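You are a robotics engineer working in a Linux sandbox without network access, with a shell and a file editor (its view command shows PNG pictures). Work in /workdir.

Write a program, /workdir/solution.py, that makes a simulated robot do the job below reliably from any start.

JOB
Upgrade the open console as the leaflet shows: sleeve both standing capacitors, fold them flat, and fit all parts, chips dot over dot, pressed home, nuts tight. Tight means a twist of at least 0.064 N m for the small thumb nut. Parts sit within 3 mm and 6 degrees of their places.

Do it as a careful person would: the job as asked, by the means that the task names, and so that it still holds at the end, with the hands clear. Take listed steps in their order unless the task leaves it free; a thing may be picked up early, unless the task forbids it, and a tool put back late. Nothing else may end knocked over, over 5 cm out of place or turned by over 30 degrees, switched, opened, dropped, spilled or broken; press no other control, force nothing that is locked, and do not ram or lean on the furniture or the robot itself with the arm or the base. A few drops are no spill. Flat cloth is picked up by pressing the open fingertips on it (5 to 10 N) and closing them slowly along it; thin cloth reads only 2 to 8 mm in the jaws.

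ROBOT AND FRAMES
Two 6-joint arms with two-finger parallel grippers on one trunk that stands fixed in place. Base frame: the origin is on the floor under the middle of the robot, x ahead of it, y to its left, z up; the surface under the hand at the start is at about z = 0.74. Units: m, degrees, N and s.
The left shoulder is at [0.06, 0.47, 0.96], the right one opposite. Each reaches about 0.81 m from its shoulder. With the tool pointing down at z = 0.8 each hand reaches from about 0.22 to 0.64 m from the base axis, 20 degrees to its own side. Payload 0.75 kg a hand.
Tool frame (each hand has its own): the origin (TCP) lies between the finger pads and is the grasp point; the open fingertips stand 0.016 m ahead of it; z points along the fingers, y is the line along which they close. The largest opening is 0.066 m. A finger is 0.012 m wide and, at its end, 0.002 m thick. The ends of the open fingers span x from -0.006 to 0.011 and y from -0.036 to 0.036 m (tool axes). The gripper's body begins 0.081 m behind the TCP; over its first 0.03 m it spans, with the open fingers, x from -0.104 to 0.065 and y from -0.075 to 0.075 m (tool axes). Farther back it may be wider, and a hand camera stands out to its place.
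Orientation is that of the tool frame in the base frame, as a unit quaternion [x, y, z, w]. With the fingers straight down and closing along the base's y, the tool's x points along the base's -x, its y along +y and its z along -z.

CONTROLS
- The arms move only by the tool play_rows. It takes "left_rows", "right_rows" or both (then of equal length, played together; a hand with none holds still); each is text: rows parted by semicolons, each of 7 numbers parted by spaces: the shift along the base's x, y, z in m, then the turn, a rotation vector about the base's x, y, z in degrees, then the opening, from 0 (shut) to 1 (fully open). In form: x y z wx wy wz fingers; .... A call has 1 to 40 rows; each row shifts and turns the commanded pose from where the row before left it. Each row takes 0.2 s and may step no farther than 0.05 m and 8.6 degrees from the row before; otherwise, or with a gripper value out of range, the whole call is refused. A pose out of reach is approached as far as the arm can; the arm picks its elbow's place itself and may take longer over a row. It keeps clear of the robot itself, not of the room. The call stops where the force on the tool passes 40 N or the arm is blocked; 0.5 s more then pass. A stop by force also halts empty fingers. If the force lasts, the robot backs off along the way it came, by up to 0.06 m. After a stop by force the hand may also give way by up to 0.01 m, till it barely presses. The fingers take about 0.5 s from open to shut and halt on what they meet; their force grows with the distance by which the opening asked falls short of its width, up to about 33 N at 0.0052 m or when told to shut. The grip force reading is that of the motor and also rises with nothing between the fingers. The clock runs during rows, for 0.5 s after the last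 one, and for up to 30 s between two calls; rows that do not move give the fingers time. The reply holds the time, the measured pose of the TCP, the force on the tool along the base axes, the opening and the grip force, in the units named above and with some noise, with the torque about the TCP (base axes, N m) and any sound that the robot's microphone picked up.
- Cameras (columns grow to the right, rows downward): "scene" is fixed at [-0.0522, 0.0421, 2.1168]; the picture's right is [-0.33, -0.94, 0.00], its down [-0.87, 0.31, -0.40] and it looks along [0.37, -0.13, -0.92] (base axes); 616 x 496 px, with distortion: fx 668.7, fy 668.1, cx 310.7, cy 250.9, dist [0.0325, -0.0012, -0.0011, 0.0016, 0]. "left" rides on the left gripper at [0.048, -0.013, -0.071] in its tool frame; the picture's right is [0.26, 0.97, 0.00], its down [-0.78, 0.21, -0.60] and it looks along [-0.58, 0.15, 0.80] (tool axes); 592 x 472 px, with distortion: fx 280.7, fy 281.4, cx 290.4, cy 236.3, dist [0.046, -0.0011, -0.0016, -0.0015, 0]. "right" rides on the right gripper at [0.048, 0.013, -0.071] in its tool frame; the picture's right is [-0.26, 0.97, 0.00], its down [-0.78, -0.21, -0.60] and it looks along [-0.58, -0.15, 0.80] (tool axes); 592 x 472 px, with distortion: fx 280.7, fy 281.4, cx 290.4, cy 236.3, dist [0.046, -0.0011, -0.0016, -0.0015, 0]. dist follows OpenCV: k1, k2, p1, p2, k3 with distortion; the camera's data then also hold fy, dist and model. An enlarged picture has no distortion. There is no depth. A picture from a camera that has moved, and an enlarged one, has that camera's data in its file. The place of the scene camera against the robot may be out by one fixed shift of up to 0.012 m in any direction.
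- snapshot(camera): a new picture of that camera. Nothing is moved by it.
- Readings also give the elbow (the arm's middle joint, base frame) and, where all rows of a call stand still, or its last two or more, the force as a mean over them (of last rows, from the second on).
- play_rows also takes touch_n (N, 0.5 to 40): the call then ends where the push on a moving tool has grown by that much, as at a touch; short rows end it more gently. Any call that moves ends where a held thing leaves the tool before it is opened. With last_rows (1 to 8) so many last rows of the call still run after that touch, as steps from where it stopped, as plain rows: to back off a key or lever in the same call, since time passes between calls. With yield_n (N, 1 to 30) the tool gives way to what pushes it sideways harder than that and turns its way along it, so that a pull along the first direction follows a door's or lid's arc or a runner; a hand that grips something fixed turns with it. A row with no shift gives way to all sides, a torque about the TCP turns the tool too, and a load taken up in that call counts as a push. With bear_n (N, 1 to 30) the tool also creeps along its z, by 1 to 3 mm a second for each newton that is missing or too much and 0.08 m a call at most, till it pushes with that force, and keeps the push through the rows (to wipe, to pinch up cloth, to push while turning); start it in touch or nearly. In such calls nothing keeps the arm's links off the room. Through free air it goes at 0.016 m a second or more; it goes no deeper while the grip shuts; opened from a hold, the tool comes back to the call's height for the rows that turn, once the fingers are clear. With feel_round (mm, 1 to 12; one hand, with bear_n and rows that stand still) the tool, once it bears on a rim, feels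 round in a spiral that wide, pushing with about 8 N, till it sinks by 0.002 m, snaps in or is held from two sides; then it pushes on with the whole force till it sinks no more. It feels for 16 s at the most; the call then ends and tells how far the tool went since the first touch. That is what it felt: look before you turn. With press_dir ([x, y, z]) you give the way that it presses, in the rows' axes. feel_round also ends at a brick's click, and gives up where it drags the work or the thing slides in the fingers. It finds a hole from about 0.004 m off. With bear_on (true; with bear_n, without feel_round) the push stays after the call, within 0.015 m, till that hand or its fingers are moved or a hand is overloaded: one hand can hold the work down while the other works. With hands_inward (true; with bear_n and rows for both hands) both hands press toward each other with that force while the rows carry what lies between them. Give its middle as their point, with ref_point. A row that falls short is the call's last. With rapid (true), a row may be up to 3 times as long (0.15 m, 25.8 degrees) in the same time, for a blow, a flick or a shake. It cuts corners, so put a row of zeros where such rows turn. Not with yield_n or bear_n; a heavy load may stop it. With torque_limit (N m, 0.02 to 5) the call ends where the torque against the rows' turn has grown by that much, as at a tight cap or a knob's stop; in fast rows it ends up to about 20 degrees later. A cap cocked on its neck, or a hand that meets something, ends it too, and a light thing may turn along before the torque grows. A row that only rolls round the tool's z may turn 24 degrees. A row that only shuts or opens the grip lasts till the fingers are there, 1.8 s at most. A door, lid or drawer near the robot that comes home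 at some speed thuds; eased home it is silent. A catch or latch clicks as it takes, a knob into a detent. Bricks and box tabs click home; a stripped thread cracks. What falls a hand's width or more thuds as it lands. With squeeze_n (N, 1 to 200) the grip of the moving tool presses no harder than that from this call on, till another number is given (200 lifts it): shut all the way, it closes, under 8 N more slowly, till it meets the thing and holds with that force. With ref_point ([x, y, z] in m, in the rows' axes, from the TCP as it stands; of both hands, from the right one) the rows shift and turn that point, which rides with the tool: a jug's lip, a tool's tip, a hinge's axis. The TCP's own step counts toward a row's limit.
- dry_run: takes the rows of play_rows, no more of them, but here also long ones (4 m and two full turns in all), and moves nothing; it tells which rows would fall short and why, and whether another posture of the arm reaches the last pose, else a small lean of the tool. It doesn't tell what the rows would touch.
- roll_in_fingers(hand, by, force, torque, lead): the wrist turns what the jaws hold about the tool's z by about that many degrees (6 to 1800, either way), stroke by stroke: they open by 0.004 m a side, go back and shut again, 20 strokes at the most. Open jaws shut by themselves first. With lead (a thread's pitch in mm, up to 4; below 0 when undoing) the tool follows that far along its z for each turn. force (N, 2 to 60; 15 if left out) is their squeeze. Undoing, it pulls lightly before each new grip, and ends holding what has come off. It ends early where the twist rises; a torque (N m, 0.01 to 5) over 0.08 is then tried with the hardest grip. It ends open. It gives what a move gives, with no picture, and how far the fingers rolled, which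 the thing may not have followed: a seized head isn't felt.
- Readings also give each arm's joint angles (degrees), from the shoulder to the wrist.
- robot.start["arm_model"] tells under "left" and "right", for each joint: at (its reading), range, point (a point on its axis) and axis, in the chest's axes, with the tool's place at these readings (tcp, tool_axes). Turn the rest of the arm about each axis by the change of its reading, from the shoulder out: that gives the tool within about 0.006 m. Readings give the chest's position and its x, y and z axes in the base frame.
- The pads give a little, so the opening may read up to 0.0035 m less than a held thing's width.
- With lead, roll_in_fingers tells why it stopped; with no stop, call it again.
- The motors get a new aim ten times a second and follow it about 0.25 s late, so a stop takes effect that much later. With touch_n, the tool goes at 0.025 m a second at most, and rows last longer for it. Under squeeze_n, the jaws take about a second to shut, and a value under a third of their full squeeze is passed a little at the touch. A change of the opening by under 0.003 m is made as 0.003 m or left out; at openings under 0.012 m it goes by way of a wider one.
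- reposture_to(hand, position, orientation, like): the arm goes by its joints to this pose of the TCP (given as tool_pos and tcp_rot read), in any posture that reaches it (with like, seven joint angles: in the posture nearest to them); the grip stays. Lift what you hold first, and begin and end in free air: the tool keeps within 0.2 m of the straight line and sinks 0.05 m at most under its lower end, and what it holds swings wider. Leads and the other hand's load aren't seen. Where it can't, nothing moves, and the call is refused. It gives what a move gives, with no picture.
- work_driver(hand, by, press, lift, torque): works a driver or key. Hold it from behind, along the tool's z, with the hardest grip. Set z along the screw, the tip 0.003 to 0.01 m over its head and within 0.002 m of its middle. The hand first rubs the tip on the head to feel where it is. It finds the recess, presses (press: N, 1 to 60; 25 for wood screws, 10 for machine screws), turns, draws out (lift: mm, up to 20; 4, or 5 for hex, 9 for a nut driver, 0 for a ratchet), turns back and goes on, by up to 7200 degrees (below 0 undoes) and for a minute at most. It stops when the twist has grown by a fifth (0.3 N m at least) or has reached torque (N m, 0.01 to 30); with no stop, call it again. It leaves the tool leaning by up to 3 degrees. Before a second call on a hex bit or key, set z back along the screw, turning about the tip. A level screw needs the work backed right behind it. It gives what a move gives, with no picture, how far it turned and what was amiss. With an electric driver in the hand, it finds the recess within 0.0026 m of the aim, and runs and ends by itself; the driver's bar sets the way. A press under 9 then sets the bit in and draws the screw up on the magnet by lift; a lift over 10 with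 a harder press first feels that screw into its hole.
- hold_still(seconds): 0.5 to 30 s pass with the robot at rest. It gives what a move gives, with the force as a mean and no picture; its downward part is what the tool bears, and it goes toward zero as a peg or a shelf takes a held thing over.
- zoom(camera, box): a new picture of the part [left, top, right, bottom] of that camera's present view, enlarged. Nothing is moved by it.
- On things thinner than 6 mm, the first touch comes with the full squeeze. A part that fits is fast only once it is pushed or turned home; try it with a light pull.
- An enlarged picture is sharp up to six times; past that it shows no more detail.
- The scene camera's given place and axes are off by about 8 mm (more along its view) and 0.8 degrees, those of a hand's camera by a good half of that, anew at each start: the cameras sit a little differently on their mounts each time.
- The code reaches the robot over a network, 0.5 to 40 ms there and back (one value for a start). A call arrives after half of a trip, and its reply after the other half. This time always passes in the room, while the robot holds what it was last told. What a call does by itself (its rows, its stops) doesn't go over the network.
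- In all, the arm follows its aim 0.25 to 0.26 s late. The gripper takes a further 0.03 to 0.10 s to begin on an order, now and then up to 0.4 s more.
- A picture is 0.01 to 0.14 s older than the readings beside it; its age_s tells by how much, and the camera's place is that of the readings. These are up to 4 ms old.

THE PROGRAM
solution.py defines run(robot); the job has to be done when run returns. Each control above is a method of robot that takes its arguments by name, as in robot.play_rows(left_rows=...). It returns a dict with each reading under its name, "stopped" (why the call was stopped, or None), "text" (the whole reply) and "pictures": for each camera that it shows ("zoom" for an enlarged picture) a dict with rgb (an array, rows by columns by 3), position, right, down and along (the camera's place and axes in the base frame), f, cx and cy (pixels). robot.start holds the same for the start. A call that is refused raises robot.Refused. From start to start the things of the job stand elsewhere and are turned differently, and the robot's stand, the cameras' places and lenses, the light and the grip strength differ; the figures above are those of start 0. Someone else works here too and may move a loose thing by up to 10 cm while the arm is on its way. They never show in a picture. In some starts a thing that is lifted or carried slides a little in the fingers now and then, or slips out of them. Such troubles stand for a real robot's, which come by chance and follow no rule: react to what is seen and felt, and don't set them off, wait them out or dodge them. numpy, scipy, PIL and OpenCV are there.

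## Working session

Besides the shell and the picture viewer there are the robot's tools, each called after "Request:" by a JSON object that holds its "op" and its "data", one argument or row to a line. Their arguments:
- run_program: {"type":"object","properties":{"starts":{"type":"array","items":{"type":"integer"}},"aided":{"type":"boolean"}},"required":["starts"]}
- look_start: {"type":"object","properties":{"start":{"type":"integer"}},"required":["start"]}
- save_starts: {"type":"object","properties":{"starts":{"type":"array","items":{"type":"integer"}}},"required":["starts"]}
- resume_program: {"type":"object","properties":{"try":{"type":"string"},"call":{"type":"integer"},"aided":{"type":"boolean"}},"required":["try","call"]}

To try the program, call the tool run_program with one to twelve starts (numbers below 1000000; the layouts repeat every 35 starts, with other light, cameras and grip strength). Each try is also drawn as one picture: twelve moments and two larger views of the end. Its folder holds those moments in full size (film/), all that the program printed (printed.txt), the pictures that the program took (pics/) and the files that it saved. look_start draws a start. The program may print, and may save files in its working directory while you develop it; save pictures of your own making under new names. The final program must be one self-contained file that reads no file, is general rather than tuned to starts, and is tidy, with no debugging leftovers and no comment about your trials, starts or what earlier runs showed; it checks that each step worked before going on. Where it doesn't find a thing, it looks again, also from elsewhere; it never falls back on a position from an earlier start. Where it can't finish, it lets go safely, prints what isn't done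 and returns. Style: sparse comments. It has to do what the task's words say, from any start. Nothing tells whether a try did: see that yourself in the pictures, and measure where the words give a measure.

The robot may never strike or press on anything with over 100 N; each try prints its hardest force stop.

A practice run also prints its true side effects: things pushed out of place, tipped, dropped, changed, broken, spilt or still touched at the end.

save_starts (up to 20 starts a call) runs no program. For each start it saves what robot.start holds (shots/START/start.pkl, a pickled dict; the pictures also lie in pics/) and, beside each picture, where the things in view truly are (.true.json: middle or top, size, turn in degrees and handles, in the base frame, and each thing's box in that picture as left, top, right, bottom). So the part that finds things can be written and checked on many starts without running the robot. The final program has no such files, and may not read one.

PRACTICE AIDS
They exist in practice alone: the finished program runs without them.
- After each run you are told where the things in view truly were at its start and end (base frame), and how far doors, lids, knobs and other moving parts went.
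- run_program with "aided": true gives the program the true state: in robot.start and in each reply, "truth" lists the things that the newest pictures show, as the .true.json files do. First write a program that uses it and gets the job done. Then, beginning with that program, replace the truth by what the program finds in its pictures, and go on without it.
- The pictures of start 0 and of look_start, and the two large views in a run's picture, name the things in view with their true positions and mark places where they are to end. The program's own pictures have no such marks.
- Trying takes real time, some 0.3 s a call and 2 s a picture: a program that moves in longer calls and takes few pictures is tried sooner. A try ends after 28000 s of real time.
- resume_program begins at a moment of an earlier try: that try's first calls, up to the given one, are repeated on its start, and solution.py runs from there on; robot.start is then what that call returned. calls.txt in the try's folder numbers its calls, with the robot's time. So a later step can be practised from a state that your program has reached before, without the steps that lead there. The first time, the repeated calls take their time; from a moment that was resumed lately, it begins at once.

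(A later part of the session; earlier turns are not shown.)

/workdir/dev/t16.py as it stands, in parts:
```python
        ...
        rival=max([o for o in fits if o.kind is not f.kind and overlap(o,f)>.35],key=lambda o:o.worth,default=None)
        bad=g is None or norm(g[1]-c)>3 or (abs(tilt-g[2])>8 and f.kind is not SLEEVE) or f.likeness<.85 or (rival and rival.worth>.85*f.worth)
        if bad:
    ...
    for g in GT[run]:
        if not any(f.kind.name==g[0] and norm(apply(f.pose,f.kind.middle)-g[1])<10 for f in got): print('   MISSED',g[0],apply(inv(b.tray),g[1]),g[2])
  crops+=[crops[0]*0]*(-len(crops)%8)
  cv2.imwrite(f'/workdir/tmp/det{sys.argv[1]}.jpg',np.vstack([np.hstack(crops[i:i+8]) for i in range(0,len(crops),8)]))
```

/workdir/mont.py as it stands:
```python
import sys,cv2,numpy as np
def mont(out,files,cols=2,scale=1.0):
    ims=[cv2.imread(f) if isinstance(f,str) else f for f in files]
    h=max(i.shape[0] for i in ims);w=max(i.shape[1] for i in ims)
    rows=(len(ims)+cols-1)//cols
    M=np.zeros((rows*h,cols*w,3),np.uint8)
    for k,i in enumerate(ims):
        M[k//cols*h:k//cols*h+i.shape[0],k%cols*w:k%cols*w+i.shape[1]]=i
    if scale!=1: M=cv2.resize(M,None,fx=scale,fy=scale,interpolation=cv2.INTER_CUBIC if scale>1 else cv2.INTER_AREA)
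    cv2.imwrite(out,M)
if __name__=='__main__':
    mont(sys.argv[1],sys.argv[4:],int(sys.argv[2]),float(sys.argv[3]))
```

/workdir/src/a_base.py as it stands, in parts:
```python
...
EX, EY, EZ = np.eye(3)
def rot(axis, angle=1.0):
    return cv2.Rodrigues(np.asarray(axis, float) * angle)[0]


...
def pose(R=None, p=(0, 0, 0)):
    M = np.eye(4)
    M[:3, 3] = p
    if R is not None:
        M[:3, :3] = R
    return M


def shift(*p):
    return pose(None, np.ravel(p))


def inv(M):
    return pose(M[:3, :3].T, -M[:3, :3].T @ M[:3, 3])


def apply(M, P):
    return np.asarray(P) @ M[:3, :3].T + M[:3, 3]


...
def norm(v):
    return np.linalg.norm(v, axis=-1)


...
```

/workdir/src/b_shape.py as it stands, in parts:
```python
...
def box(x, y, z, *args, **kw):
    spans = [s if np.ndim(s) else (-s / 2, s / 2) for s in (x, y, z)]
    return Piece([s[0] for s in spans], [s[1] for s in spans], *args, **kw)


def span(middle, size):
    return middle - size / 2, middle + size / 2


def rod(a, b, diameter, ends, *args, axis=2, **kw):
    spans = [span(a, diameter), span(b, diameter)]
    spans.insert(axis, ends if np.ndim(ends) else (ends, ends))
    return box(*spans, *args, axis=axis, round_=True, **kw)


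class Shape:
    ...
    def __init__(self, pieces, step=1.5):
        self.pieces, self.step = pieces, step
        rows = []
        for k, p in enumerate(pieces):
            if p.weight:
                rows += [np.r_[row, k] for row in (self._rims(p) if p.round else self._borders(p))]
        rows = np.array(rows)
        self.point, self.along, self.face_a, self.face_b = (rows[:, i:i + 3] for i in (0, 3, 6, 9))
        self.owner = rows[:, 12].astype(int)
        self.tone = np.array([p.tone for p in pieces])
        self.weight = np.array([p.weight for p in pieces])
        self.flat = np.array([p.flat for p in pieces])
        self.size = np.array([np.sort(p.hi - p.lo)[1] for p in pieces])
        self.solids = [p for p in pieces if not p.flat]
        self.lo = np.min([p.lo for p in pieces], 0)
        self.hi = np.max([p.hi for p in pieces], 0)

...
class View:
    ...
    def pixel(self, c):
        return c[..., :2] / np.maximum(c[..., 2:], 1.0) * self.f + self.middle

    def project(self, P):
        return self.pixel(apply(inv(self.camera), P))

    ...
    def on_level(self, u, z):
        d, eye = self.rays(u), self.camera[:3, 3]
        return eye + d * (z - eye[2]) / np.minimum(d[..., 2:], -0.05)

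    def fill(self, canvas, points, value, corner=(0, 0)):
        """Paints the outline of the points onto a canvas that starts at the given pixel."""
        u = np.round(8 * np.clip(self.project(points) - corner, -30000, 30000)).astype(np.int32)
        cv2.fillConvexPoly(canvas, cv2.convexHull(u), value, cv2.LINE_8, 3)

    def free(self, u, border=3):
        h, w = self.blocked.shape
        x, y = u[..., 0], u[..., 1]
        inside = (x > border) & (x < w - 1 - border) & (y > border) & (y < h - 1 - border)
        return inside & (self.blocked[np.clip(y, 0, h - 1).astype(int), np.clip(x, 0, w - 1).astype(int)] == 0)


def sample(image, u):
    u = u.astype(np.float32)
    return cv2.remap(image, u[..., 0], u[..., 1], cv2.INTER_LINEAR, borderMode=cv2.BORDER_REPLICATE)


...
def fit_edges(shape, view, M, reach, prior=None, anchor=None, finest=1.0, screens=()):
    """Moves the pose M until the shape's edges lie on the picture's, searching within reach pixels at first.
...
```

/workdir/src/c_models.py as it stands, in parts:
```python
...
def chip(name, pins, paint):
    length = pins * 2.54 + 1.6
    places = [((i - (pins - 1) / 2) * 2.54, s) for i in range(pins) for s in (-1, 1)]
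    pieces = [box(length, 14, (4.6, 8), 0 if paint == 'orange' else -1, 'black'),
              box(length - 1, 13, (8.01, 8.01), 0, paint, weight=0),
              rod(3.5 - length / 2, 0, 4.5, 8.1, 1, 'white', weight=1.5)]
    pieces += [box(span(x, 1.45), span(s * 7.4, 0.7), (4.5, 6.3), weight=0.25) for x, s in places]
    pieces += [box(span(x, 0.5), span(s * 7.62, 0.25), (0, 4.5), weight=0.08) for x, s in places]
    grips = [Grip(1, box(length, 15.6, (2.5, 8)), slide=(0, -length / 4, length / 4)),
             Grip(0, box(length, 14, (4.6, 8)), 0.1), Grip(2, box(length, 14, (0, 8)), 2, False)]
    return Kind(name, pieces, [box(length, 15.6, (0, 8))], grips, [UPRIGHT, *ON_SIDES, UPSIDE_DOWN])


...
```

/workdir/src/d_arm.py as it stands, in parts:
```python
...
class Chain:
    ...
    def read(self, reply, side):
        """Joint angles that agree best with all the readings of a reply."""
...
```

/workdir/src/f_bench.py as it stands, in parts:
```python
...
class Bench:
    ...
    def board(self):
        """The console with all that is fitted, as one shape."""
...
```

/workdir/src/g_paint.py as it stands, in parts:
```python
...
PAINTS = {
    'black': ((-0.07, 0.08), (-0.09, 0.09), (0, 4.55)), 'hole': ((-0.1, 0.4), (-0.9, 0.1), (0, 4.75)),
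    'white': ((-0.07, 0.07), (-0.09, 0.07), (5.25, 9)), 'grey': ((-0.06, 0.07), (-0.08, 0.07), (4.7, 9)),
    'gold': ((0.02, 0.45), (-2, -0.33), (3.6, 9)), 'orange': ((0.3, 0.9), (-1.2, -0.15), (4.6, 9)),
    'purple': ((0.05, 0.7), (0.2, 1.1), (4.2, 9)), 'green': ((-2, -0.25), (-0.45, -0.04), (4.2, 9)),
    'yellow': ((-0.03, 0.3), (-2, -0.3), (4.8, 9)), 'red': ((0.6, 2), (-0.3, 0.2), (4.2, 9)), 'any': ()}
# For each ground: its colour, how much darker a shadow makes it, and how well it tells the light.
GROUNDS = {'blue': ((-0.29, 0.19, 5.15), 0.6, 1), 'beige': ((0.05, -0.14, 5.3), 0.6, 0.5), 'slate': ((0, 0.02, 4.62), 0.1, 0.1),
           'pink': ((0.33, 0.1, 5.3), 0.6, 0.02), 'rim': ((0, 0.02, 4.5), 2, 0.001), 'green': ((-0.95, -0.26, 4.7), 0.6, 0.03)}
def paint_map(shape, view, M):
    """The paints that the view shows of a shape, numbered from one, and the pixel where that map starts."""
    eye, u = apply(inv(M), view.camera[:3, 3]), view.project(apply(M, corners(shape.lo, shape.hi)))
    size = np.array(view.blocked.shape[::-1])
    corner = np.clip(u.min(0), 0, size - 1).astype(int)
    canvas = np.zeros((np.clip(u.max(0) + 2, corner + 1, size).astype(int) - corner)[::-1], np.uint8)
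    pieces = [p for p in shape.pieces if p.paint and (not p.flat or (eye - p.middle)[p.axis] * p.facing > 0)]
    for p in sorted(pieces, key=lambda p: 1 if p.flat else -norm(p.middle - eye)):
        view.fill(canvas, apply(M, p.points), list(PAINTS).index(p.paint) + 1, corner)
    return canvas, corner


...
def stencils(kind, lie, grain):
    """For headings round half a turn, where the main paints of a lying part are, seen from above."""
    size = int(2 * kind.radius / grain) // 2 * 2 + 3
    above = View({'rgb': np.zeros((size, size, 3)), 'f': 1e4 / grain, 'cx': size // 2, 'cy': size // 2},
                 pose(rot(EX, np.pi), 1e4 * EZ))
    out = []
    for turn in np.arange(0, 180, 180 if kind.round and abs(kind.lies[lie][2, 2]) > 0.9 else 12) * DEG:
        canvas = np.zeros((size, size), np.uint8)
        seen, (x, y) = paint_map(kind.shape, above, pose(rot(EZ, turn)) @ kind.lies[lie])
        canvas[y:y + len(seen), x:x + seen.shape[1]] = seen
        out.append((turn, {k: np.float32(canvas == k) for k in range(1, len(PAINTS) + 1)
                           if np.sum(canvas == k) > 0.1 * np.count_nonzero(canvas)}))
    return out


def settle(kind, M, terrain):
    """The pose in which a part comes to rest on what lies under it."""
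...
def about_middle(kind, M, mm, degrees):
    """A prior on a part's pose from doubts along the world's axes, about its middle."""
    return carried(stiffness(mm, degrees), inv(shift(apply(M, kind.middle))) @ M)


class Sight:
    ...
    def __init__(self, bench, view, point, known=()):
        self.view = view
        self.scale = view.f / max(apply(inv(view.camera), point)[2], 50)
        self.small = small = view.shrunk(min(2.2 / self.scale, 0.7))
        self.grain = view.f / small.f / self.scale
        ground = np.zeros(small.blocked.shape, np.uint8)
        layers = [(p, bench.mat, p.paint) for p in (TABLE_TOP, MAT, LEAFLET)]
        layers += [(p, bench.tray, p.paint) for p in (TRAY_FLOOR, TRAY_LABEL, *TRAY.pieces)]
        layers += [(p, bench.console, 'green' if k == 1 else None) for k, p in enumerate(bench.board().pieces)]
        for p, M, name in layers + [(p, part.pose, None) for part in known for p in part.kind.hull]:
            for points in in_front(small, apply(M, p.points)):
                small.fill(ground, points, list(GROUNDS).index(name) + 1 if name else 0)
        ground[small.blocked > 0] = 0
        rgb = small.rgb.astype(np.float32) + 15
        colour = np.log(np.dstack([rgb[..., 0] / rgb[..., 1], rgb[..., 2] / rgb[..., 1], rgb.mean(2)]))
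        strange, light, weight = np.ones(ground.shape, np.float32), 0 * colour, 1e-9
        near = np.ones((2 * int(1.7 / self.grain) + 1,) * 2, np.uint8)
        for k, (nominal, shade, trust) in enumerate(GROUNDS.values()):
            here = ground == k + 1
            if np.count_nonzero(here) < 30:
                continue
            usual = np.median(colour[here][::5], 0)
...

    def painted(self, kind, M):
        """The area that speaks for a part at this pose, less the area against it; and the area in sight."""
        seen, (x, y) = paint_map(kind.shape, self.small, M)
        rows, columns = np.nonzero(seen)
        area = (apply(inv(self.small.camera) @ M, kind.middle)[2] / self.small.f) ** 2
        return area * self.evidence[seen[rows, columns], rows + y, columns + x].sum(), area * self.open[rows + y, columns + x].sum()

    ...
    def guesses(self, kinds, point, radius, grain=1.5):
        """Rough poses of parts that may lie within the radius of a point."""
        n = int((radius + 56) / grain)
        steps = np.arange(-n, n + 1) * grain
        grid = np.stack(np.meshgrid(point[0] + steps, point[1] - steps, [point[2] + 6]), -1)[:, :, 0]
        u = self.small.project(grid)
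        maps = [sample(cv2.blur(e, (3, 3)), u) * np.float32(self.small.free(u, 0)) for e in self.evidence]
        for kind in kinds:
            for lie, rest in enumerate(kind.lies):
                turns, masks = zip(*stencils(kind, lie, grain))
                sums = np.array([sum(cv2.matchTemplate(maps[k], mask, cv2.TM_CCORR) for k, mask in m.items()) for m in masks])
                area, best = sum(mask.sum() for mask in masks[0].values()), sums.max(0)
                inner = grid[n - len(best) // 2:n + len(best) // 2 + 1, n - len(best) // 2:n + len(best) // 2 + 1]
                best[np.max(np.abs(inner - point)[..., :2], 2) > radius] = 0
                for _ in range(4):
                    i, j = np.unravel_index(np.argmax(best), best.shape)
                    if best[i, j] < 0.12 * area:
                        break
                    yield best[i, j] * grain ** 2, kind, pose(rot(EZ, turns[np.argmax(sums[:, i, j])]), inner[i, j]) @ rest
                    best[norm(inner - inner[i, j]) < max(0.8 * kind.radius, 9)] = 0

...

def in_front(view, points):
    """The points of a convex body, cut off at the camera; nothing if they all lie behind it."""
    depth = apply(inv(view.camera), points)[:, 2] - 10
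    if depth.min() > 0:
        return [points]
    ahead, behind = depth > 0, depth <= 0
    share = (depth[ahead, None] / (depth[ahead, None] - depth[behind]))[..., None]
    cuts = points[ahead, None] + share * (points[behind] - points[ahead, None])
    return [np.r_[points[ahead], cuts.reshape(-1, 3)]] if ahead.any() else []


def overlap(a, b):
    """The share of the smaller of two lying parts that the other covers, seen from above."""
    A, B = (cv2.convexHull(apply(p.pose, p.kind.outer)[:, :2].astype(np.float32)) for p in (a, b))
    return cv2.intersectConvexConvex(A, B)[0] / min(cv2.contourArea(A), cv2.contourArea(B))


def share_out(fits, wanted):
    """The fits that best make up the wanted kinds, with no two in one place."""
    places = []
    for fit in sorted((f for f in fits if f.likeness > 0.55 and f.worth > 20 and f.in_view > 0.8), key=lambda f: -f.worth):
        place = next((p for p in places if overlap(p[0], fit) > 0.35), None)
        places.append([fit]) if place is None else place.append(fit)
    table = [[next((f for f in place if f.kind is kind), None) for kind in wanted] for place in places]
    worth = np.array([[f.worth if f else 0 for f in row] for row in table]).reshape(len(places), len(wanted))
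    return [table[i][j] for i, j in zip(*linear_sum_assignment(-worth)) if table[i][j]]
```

View /workdir/tmp/m.jpg

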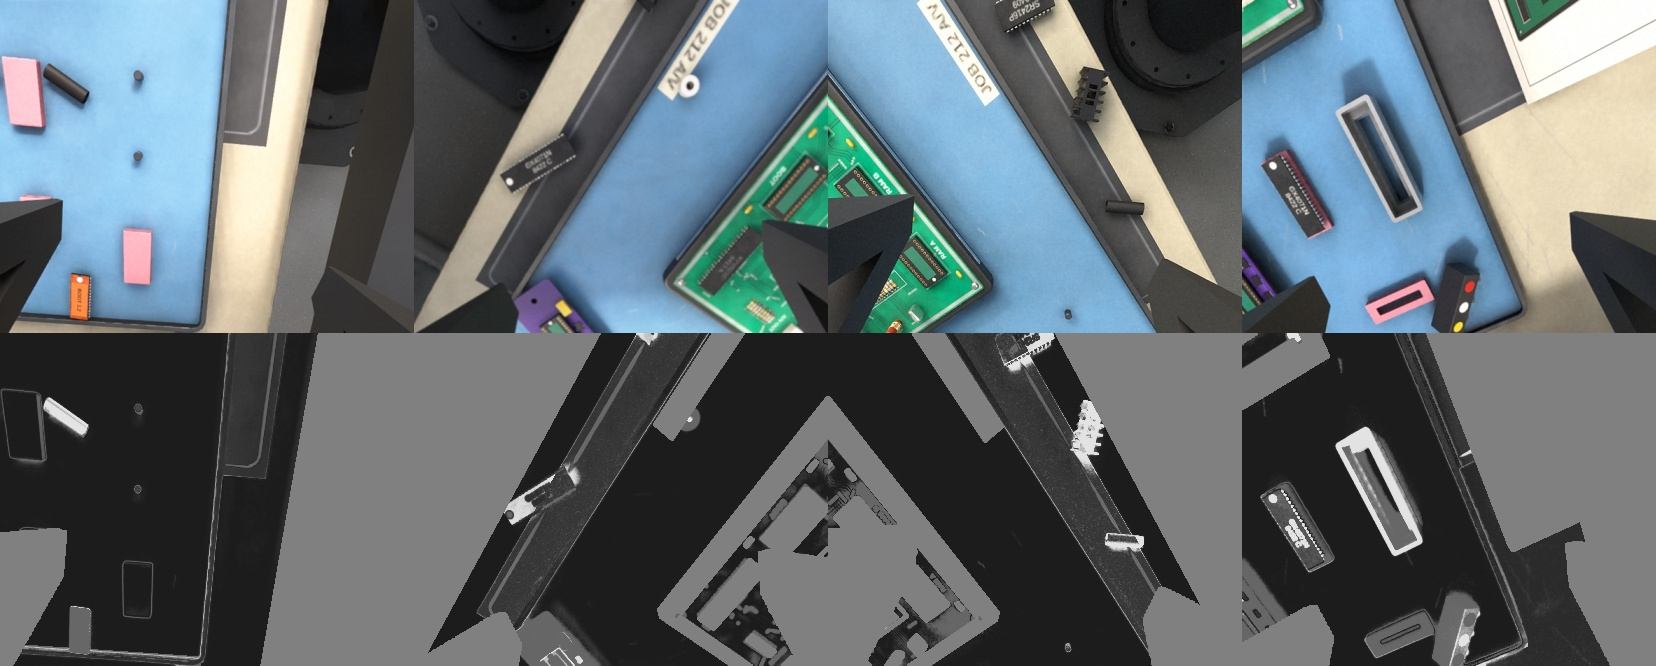

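```bash
cd /workdir; python3 - <<'E'
s=open('src/c_models.py').read()
s=s.replace("""              rod(3.5 - length / 2, 0, 4.5, 8.1, 1, 'white', weight=1.5)]
""","""              box(span(2, 21), 9, (8.02, 8.02), 0, 'print' if paint == 'black' else paint, weight=0),
              rod(3.5 - length / 2, 0, 4.5, 8.1, 1, 'white', weight=1.5)]
""")
open('src/c_models.py','w').write(s)
s=open('src/g_paint.py').read()
s=s.replace("'any': ()}","\n    'print': ((-0.07, 0.08), (-0.09, 0.09), (0, 9)), 'any': ()}").replace(", \n",",\n")
s=s.replace("'slate': ((0, 0.02, 4.62), 0.1, 0.1)","'slate': ((0, 0.02, 4.62), 0.03, 0.1)")
a=s.index("        rgb = small.rgb.astype");b=s.index("    def painted(")
s=s[:a]+'''        red, green, blue = cv2.split(small.rgb.astype(np.float32) + 15)
        colour = np.log([red / green, blue / green, (red + green + blue) / 3])
        strange, light, weight = np.ones(ground.shape, np.float32), 0 * colour, 1e-9
        near = np.ones((2 * int(1.7 / self.grain) + 1,) * 2, np.uint8)
        for k, (nominal, shade, trust) in enumerate(GROUNDS.values()):
            here = ground == k + 1
            if np.count_nonzero(here) < 30:
                continue
            usual = np.median(colour[:, here][:, ::5], 1)[:, None, None]
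            a, b, c = off = colour - usual
            plain = here & (a * a + b * b < 0.03) & (np.abs(c) < 0.25 + shade)
            plain &= np.abs(c - self._spread(c * plain) / (self._spread(plain) + 0.01)) < 0.1 + 0.1 * shade
            share = self._spread(plain) + 0.01
            local = np.array([self._spread(v * plain) for v in off]) / share
            a, b, c = off - local
            far = (a * a + b * b) / (0.1 + 0.25 * abs(nominal[0])) ** 2 + np.maximum(np.maximum(c - 0.08, -c - shade), 0) ** 2 / 0.02
            np.minimum(strange, 1 - np.exp(-far), out=strange, where=cv2.dilate(np.uint8(here), near) > 0)
            light += trust * share * (local + (usual - np.float32(nominal)[:, None, None]))
            weight += trust * share
        colour -= light / weight
        self.open = cv2.erode(np.uint8(ground > 0), near[:3, :3]).astype(np.float32)
        self.evidence = np.zeros((len(PAINTS) + 1,) + ground.shape, np.float32)
        for k, spans in enumerate(PAINTS.values()):
            far = sum(np.square((c - c.clip(*within)) / soft) for c, within, soft in zip(colour, spans, (0.09, 0.09, 0.2)))
            like = np.exp(-np.minimum(far, 20)) if spans else 0.8 - 0.3 * strange
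            self.evidence[k + 1] = (strange * (1.25 * like - 0.25) + (1 - strange) * (0.88 * like - 1)) * self.open

    def _spread(self, image):
        small = cv2.resize(np.float32(image), None, fx=1 / 8, fy=1 / 8, interpolation=cv2.INTER_AREA)
        return cv2.resize(cv2.GaussianBlur(small, (0, 0), 2 / self.grain), image.shape[::-1])

'''+s[b:]
s=s.replace("""            for points in in_front(small, apply(M, p.points)):
                small.fill(ground, points, list(GROUNDS).index(name) + 1 if name else 0)
""","""            small.fill(ground, M, p.points, list(GROUNDS).index(name) + 1 if name else 0)
""")
s=s.replace("view.fill(canvas, apply(M, p.points), list","view.fill(canvas, M, p.points, list")
a=s.index("def in_front(");b=s.index("def overlap(")
s=s[:a]+s[b:]
s=s.replace("if best[i, j] < 0.12 * area:","if best[i, j] < 0.08 * area:")
s=s.replace("for k, p in enumerate(bench.board().pieces)]","for k, p in enumerate(bench.board().pieces) if p.paint != 'gold']")
open('src/g_paint.py','w').write(s)
s=open('src/b_shape.py').read()
a=s.index("    def fill(self");b=s.index("    def free(self")
s=s[:a]+'''    def fill(self, canvas, M, points, value, corner=(0, 0)):
        """Paints the outline of a convex body onto a canvas that starts at the given pixel."""
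        c = (apply(M, points) - self.camera[:3, 3]) @ self.camera[:3, :3]
        if c[:, 2].min() < 10:
            a, b = c[c[:, 2] >= 10][:, None], c[c[:, 2] < 10]
            c = np.r_[a[:, 0], (a + (b - a) * (a[..., 2:] - 10) / (a - b)[..., 2:]).reshape(-1, 3)]
        if len(c):
            u = np.round(8 * (self.pixel(c) - corner)).astype(np.int32)
            cv2.fillConvexPoly(canvas, cv2.convexHull(u), value, cv2.LINE_8, 3)

'''+s[b:]
open('src/b_shape.py','w').write(s)
E
cd dev; OMP_NUM_THREADS=1 python3 -m cProfile -s tottime t16.py 113 > ../tmp/a.txt 2>&1 & cd /workdir/dev; OMP_NUM_THREADS=1 python3 t16.py 84 50 > ../tmp/b.txt 2>&1; wait; head -32 ../tmp/a.txt | cut -c1-150; cat ../tmp/b.txt
```

```text
011_start113 298 fits 14 got 3.0 52.9 s
   graphics chip w145 l0.78 e0.42 tilt 88 (array([113.52,  34.83,   1.53]), 0) 
   MISSED graphics chip [  35. -205.   12.] 0
   MISSED modulator lid [ 65. 295.  12.] 0
         4228612 function calls (4210843 primitive calls) in 54.713 seconds

   Ordered by: internal time

   ncalls  tottime  percall  cumtime  percall filename:lineno(function)
    11430   10.272    0.001   10.272    0.001 {matchTemplate}
     1306    6.251    0.005    6.466    0.005 b_shape.py:114(hides)
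   101003    5.762    0.000    5.762    0.000 {method 'reduce' of 'numpy.ufunc' objects}
       18    2.829    0.157    5.995    0.333 b_shape.py:309(__init__)
    41162    1.725    0.000    2.362    0.000 _index_tricks_impl.py:344(__getitem__)
      894    1.514    0.002    4.126    0.005 b_shape.py:234(find_steps)
    501/1    1.428    0.003    0.004    0.004 _highs_wrapper.py:306(check_option)
      477    1.345    0.003   15.897    0.033 g_paint.py:128(guesses)
     1306    1.129    0.001    8.935    0.007 b_shape.py:135(edges)
       18    1.120    0.062    2.963    0.165 g_paint.py:71(__init__)
      298    1.095    0.004   13.958    0.047 b_shape.py:264(fit_edges)
     2934    1.015    0.000    1.015    0.000 {remap}
       19    0.965    0.051    0.966    0.051 _arraypad_impl.py:85(_pad_simple)
    37515    0.792    0.000    0.817    0.000 a_base.py:42(apply)
   244525    0.669    0.000    0.669    0.000 {built-in method numpy.array}
    17812    0.586    0.000    0.586    0.000 b_shape.py:188(pixel)
    15148    0.494    0.000    1.563    0.000 b_shape.py:84(_borders)
     9828    0.455    0.000   11.028    0.001 {built-in method builtins.sum}
     1444    0.446    0.000    0.619    0.000 b_shape.py:212(free)
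       18    0.418    0.023    0.418    0.023 {imread}
      411    0.397    0.001    3.804    0.009 b_shape.py:337(match)
    18804    0.393    0.000    1.175    0.000 _linalg.py:2623(norm)
    10186    0.377    0.000    1.205    0.000 b_shape.py:202(fill)
011_start84 352 fits 13 got 2.3 50.2 s
   modulator lid w1431 l1.59 e0.78 tilt 1 (array([ 1.16, -0.41,  0.52]), 0) ('cartridge guide', 1238)
   heat sink w555 l1.29 e0.48 tilt 3 (array([3.07, 4.53, 0.42]), 0) ('boot chip', 479)
   memory chip w474 l1.36 e0.61 tilt 40 (array([2.51, 0.45, 4.24]), 0) ('boot chip', 334)
   memory chip w269 l0.82 e0.32 tilt 0 (array([  24.53, -152.48,   -0.05]), 0) ('graphics chip', 304)
   sleeve w275 l1.41 e0.73 tilt 90 (array([0.51, 0.74, 0.03]), 90) ('heat sink', 282)
   jack block w99 l0.78 e0.23 tilt 40 (array([-222.39,  457.36,   -4.12]), 0) ('boot chip', 479)
   MISSED spacer [-161. -152.    1.] 0
   MISSED spacer [-156. -216.    1.] 0
   MISSED memory chip [-182.    5.   -1.] 0
   MISSED jack block [  10. -407.    8.] 0
011_start50 335 fits 14 got 1.9 47.8 s
   cartridge guide w1354 l1.29 e0.82 tilt 180 (array([-0.47,  0.62,  0.09]), 0) ('jack block', 427)
   memory chip w519 l1.31 e0.68 tilt 14 (array([1.03, 0.53, 0.41]), 23) ('boot chip', 379)
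   heat sink w428 l0.97 e0.30 tilt 89 (array([-0.25,  2.4 ,  0.99]), 0) ('jack block', 515)
   jack block w310 l0.81 e0.45 tilt 99 (array([143.62, 198.25,  32.18]), 90) ('graphics chip', 253)
   modulator lid w180 l0.59 e0.18 tilt 90 (array([ -45.16, -686.64,   10.28]), 0) ('heat sink', 161)
   MISSED modulator lid [ 65. 295.  12.] 0
   MISSED jack block [  21. -381.    8.] 90
```

```bash
cd /workdir; python3 - <<'E'
s=open('src/b_shape.py').read()
s=s.replace("self.solids = [p for p in pieces if not p.flat]","self.solids = [p for p, size in zip(pieces, self.size) if size > 1.9 and not p.flat]")
open('src/b_shape.py','w').write(s)
s=open('src/g_paint.py').read()
a=s.index("    def painted(");b=s.index("def overlap(")
s=s[:a]+'''    def painted(self, kind, M, reach=0):
        """The area that speaks for a part, less the area against it, at the best pose within reach of M."""
        seen, (x, y) = paint_map(kind.shape, self.small, M)
        rows, columns = np.nonzero(seen)
        (h, w), middle = self.open.shape, apply(M, kind.middle)
        area = (apply(inv(self.small.camera), middle)[2] / self.small.f) ** 2
        steps = np.round(np.mgrid[-reach:reach + 1, -reach:reach + 1].reshape(2, -1).T / self.grain).astype(int)
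        skip = 1 + len(rows) // 1500 * (reach > 0)
        sums = self.evidence[seen[rows, columns][::skip], np.clip(rows[::skip] + y + steps[:, 1:], 0, h - 1),
                             np.clip(columns[::skip] + x + steps[:, :1], 0, w - 1)].sum(1) * skip * area
        there = self.small.on_level(self.small.project(middle) + steps[np.argmax(sums)], middle[2])
        return sums.max(), area * self.open[rows + y, columns + x].sum(), shift(there - middle) @ M

    def rate(self, kind, fit):
        paint, area, _ = self.painted(kind, fit.pose)
        fit.kind, fit.sight = kind, self
        fit.worth, fit.likeness = paint + 2.5 * (fit.score - 0.3) * fit.seen, paint / (area + 5) + fit.score
        fit.in_view = self.view.free(self.view.project(apply(fit.pose, kind.skin))).mean()
        return fit

    def guesses(self, kind, point, radius):
        """Rough poses of parts that may lie within the radius of a point."""
        grain = max(1.2, kind.radius / 14)
        n, margin = int(radius / grain), int(kind.radius / grain) + 1
        steps = np.arange(-n - margin, n + margin + 1) * grain
        grid = np.stack(np.meshgrid(point[0] + steps, point[1] - steps, [point[2] + 6]), -1)[:, :, 0]
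        u, inner = self.small.project(grid), grid[margin:-margin, margin:-margin]
        maps = functools.cache(lambda k: sample(cv2.blur(self.evidence[k], (3, 3)), u) * np.float32(self.small.free(u, 0)))
        for lie, rest in enumerate(kind.lies):
            turns, masks = zip(*stencils(kind, lie, grain))
            area = sum(mask.sum() for mask in masks[0].values())
            if sum(np.sum(maps(k) > 0.3) for k in masks[0]) < 0.12 * area:
                continue
            sums = np.array([sum(cv2.matchTemplate(maps(k), mask, cv2.TM_CCORR) for k, mask in m.items()) for m in masks])
            best = sums.max(0)
            for _ in range(4):
                i, j = np.unravel_index(np.argmax(best), best.shape)
                if best[i, j] < 0.08 * area:
                    break
                yield best[i, j] * grain ** 2, kind, pose(rot(EZ, turns[np.argmax(sums[:, i, j])]), inner[i, j]) @ rest
                cv2.circle(best, (int(j), int(i)), int(max(0.8 * kind.radius, 9) / grain), 0, -1)

    def parts(self, kinds, point, radius, terrain):
        """Rated fits of parts within the radius of a point."""
        guesses, starts = [g for kind in kinds for g in self.guesses(kind, point, radius)], []
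        for worth, kind, M in strongest(guesses, 0.4):
            middle = apply(M, kind.middle)
            for turn in (0, np.pi)[:2 if len(kind.likes) == 1 else 1]:
                start = settle(kind, shift(middle) @ pose(rot(EZ, turn)) @ shift(-middle) @ M, terrain)
                eye, top = self.view.camera[:3, 3], apply(start, kind.middle)
                start = shift((eye - top) * [1, 1, 0] * (top[2] - point[2] - 6) / (eye[2] - top[2])) @ start
                paint, _, start = self.painted(kind, start, 4)
                starts.append((paint, kind, settle(kind, start, terrain)))
        return [self.rate(kind, fit_edges(kind.shape, self.view, M, 2.5 * self.scale, about_middle(kind, M, (3, 3, 1), (3, 3, 6))))
                for paint, kind, M in strongest(starts, 0.6) if paint > 8]


def strongest(guesses, share):
    """Leaves out the guesses that have a far better one in their place."""
    worth, radius = np.array([g[0] for g in guesses]), np.array([g[1].radius for g in guesses])
    middles = np.array([apply(M, kind.middle)[:2] for _, kind, M in guesses])
    return [g for g, at in zip(guesses, middles) if not np.any((g[0] < share * worth) & (norm(middles - at) < 0.4 * radius))]


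'''+s[b:]
s=s.replace("size = int(2 * kind.radius / grain) // 2 * 2 + 3","size = 2 * int(kind.radius / grain) + 3")
s=s.replace("f.in_view > 0.8","f.in_view > 0.5")
open('src/g_paint.py','w').write(s)
s=open('dev/t16.py').read()
s=s.replace("""        if not any(f.kind.name==g[0] and norm(apply(f.pose,f.kind.middle)-g[1])<10 for f in got): print('   MISSED',g[0],apply(inv(b.tray),g[1]),g[2])""",
"""        if not any(f.kind.name==g[0] and norm(apply(f.pose,f.kind.middle)-g[1])<10 for f in got):
            near=sorted([f for f in fits if norm(apply(f.pose,f.kind.middle)-g[1])<15],key=lambda f:-f.worth)
            print('   MISSED',g[0],apply(inv(b.tray),g[1]),g[2],[(f.kind.name[:4],round(f.worth),round(float(f.likeness),2),round(float(f.in_view),1)) for f in near[:2]+[f for f in near if f.kind.name==g[0]][:1]])
            v=V[np.argmin([norm(p-g[1]) for p in pts])];im=cv2.resize(v.rgb[...,::-1],None,fx=1.5,fy=1.5);u=(v.project(g[1])*1.5).astype(int).clip(0,np.array(im.shape[1::-1]))
            im=np.pad(im,((110,110),(110,110),(0,0)))[u[1]:u[1]+220,u[0]:u[0]+220].copy();cv2.putText(im,f'MISS {s} {g[0][:8]}',(3,14),0,.5,(255,0,255),1);crops.append(im)""")
s=s.replace("or (rival and rival.worth>.85*f.worth)","or (rival and rival.worth>f.worth)").replace("norm(g[1]-c)>3 ","norm(g[1]-c)>4 ").replace("abs(tilt-g[2])>8 and f.kind is not SLEEVE","abs(tilt-g[2])>12 and f.kind not in(SLEEVE,GUIDE,SPACER)")
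open('dev/t16.py','w').write(s)
E
cd dev; export OMP_NUM_THREADS=1; python3 t16.py 113 114 216 > ../tmp/a.txt 2>&1 & cd /workdir/dev; python3 t16.py 84 50 39 > ../tmp/b.txt 2>&1; wait; cat ../tmp/a.txt ../tmp/b.txt; cd ..; python3 mont.py tmp/m.png 1 0.9 tmp/det113.jpg tmp/det84.jpg
```

```text
011_start113 279 fits 15 got 2.6 25.6 s
   spacer w112 l1.09 e0.31 tilt 90 (array([-90.15, 398.78,   7.5 ]), 0) ('modulator lid', 361)
   graphics chip w187 l0.90 e0.49 tilt 88 (array([113.75,  38.13,   1.59]), 0) 
   modulator lid w151 l0.58 e0.39 tilt 90 (array([-241.84, -292.98,   -1.73]), 0) 
   MISSED spacer [-140. -244.    6.] 0 [('spac', 27, 0.45, 1.0), ('spac', 27, 0.45, 1.0)]
   MISSED graphics chip [  35. -205.   12.] 0 [('memo', 140, 0.59, 1.0), ('memo', 138, 0.59, 1.0)]
   MISSED modulator lid [ 65. 295.  12.] 0 [('modu', 361, 1.56, 0.2), ('modu', 361, 1.56, 0.2), ('modu', 361, 1.56, 0.2)]
011_start114 330 fits 14 got 2.3 30.4 s
   jack block w600 l0.74 e0.43 tilt 92 (array([-3.63, -2.28, -0.43]), 90) ('modulator lid', 1043)
   graphics chip w177 l0.94 e0.38 tilt 90 (array([119.91,  41.82,  -6.12]), 0) ('sleeve', 96)
   MISSED thumb nut [-111. -410.    2.] 0 [('spac', 90, 0.84, 1.0), ('spac', 61, 0.72, 1.0)]
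   MISSED graphics chip [  35. -205.   12.] 0 [('memo', 152, 0.63, 1.0), ('memo', 148, 0.62, 1.0)]
011_start216 423 fits 14 got 2.6 42.8 s
   heat sink w463 l1.11 e0.73 tilt 91 (array([-1.22,  4.47,  1.15]), 0) ('sleeve', 281)
   sleeve w339 l1.63 e0.69 tilt 90 (array([-1.39,  1.76,  0.03]), 90) ('graphics chip', 420)
   MISSED jack block [  -2. -412.    8.] 0 [('modu', 421, 0.51, 1.0), ('modu', 405, 0.49, 1.0)]
011_start84 405 fits 15 got 2.8 32.6 s
   jack block w312 l0.74 e0.21 tilt 178 (array([-206.83,  474.18,    0.44]), 0) ('heat sink', 554)
   memory chip w530 l1.43 e0.83 tilt 179 (array([0.99, 1.65, 0.29]), 0) ('boot chip', 471)
   spacer w50 l0.59 e0.39 tilt 1 (array([211.98, -62.22,   4.72]), 0) ('graphics chip', 464)
   heat sink w323 l0.79 e0.39 tilt 172 (array([19.27, 73.57,  0.66]), 0) ('memory chip', 311)
   sleeve w160 l0.90 e0.42 tilt 90 (array([  18.94, -336.42,    0.03]), 90) ('graphics chip', 202)
   MISSED sleeve [-173.  139.   -1.] 90 [('heat', 323, 0.79, 1.0), ('heat', 319, 0.78, 1.0), ('slee', 203, 1.06, 1.0)]
   MISSED spacer [-161. -152.    1.] 0 [('memo', 275, 0.85, 1.0), ('memo', 264, 0.85, 1.0)]
   MISSED heat sink [-187.   65.    7.] 0 [('heat', 554, 1.29, 1.0), ('heat', 540, 1.26, 1.0), ('heat', 554, 1.29, 1.0)]
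   MISSED jack block [  10. -407.    8.] 0 [('modu', 525, 1.03, 1.0), ('modu', 247, 0.36, 1.0)]
011_start50 395 fits 14 got 2.3 33.7 s
   heat sink w432 l0.97 e0.28 tilt 88 (array([0.29, 2.36, 1.09]), 0) ('boot chip', 508)
   jack block w268 l0.56 e0.44 tilt 94 (array([-185.51,  425.84,    0.52]), 90) ('graphics chip', 344)
   MISSED jack block [  21. -381.    8.] 90 [('modu', 232, 0.37, 1.0), ('modu', 191, 0.34, 1.0)]
011_start39 327 fits 14 got 2.2 33.0 s
   sleeve w356 l1.71 e0.80 tilt 90 (array([ 0.33, -0.25,  0.29]), 90) ('heat sink', 538)
   thumb nut w239 l1.46 e0.55 tilt 91 (array([235.53, -98.23,  -0.67]), 0) 
   MISSED jack block [   9. -320.   13.] 0 [('modu', 853, 1.22, 1.0), ('modu', 593, 0.66, 1.0)]
```

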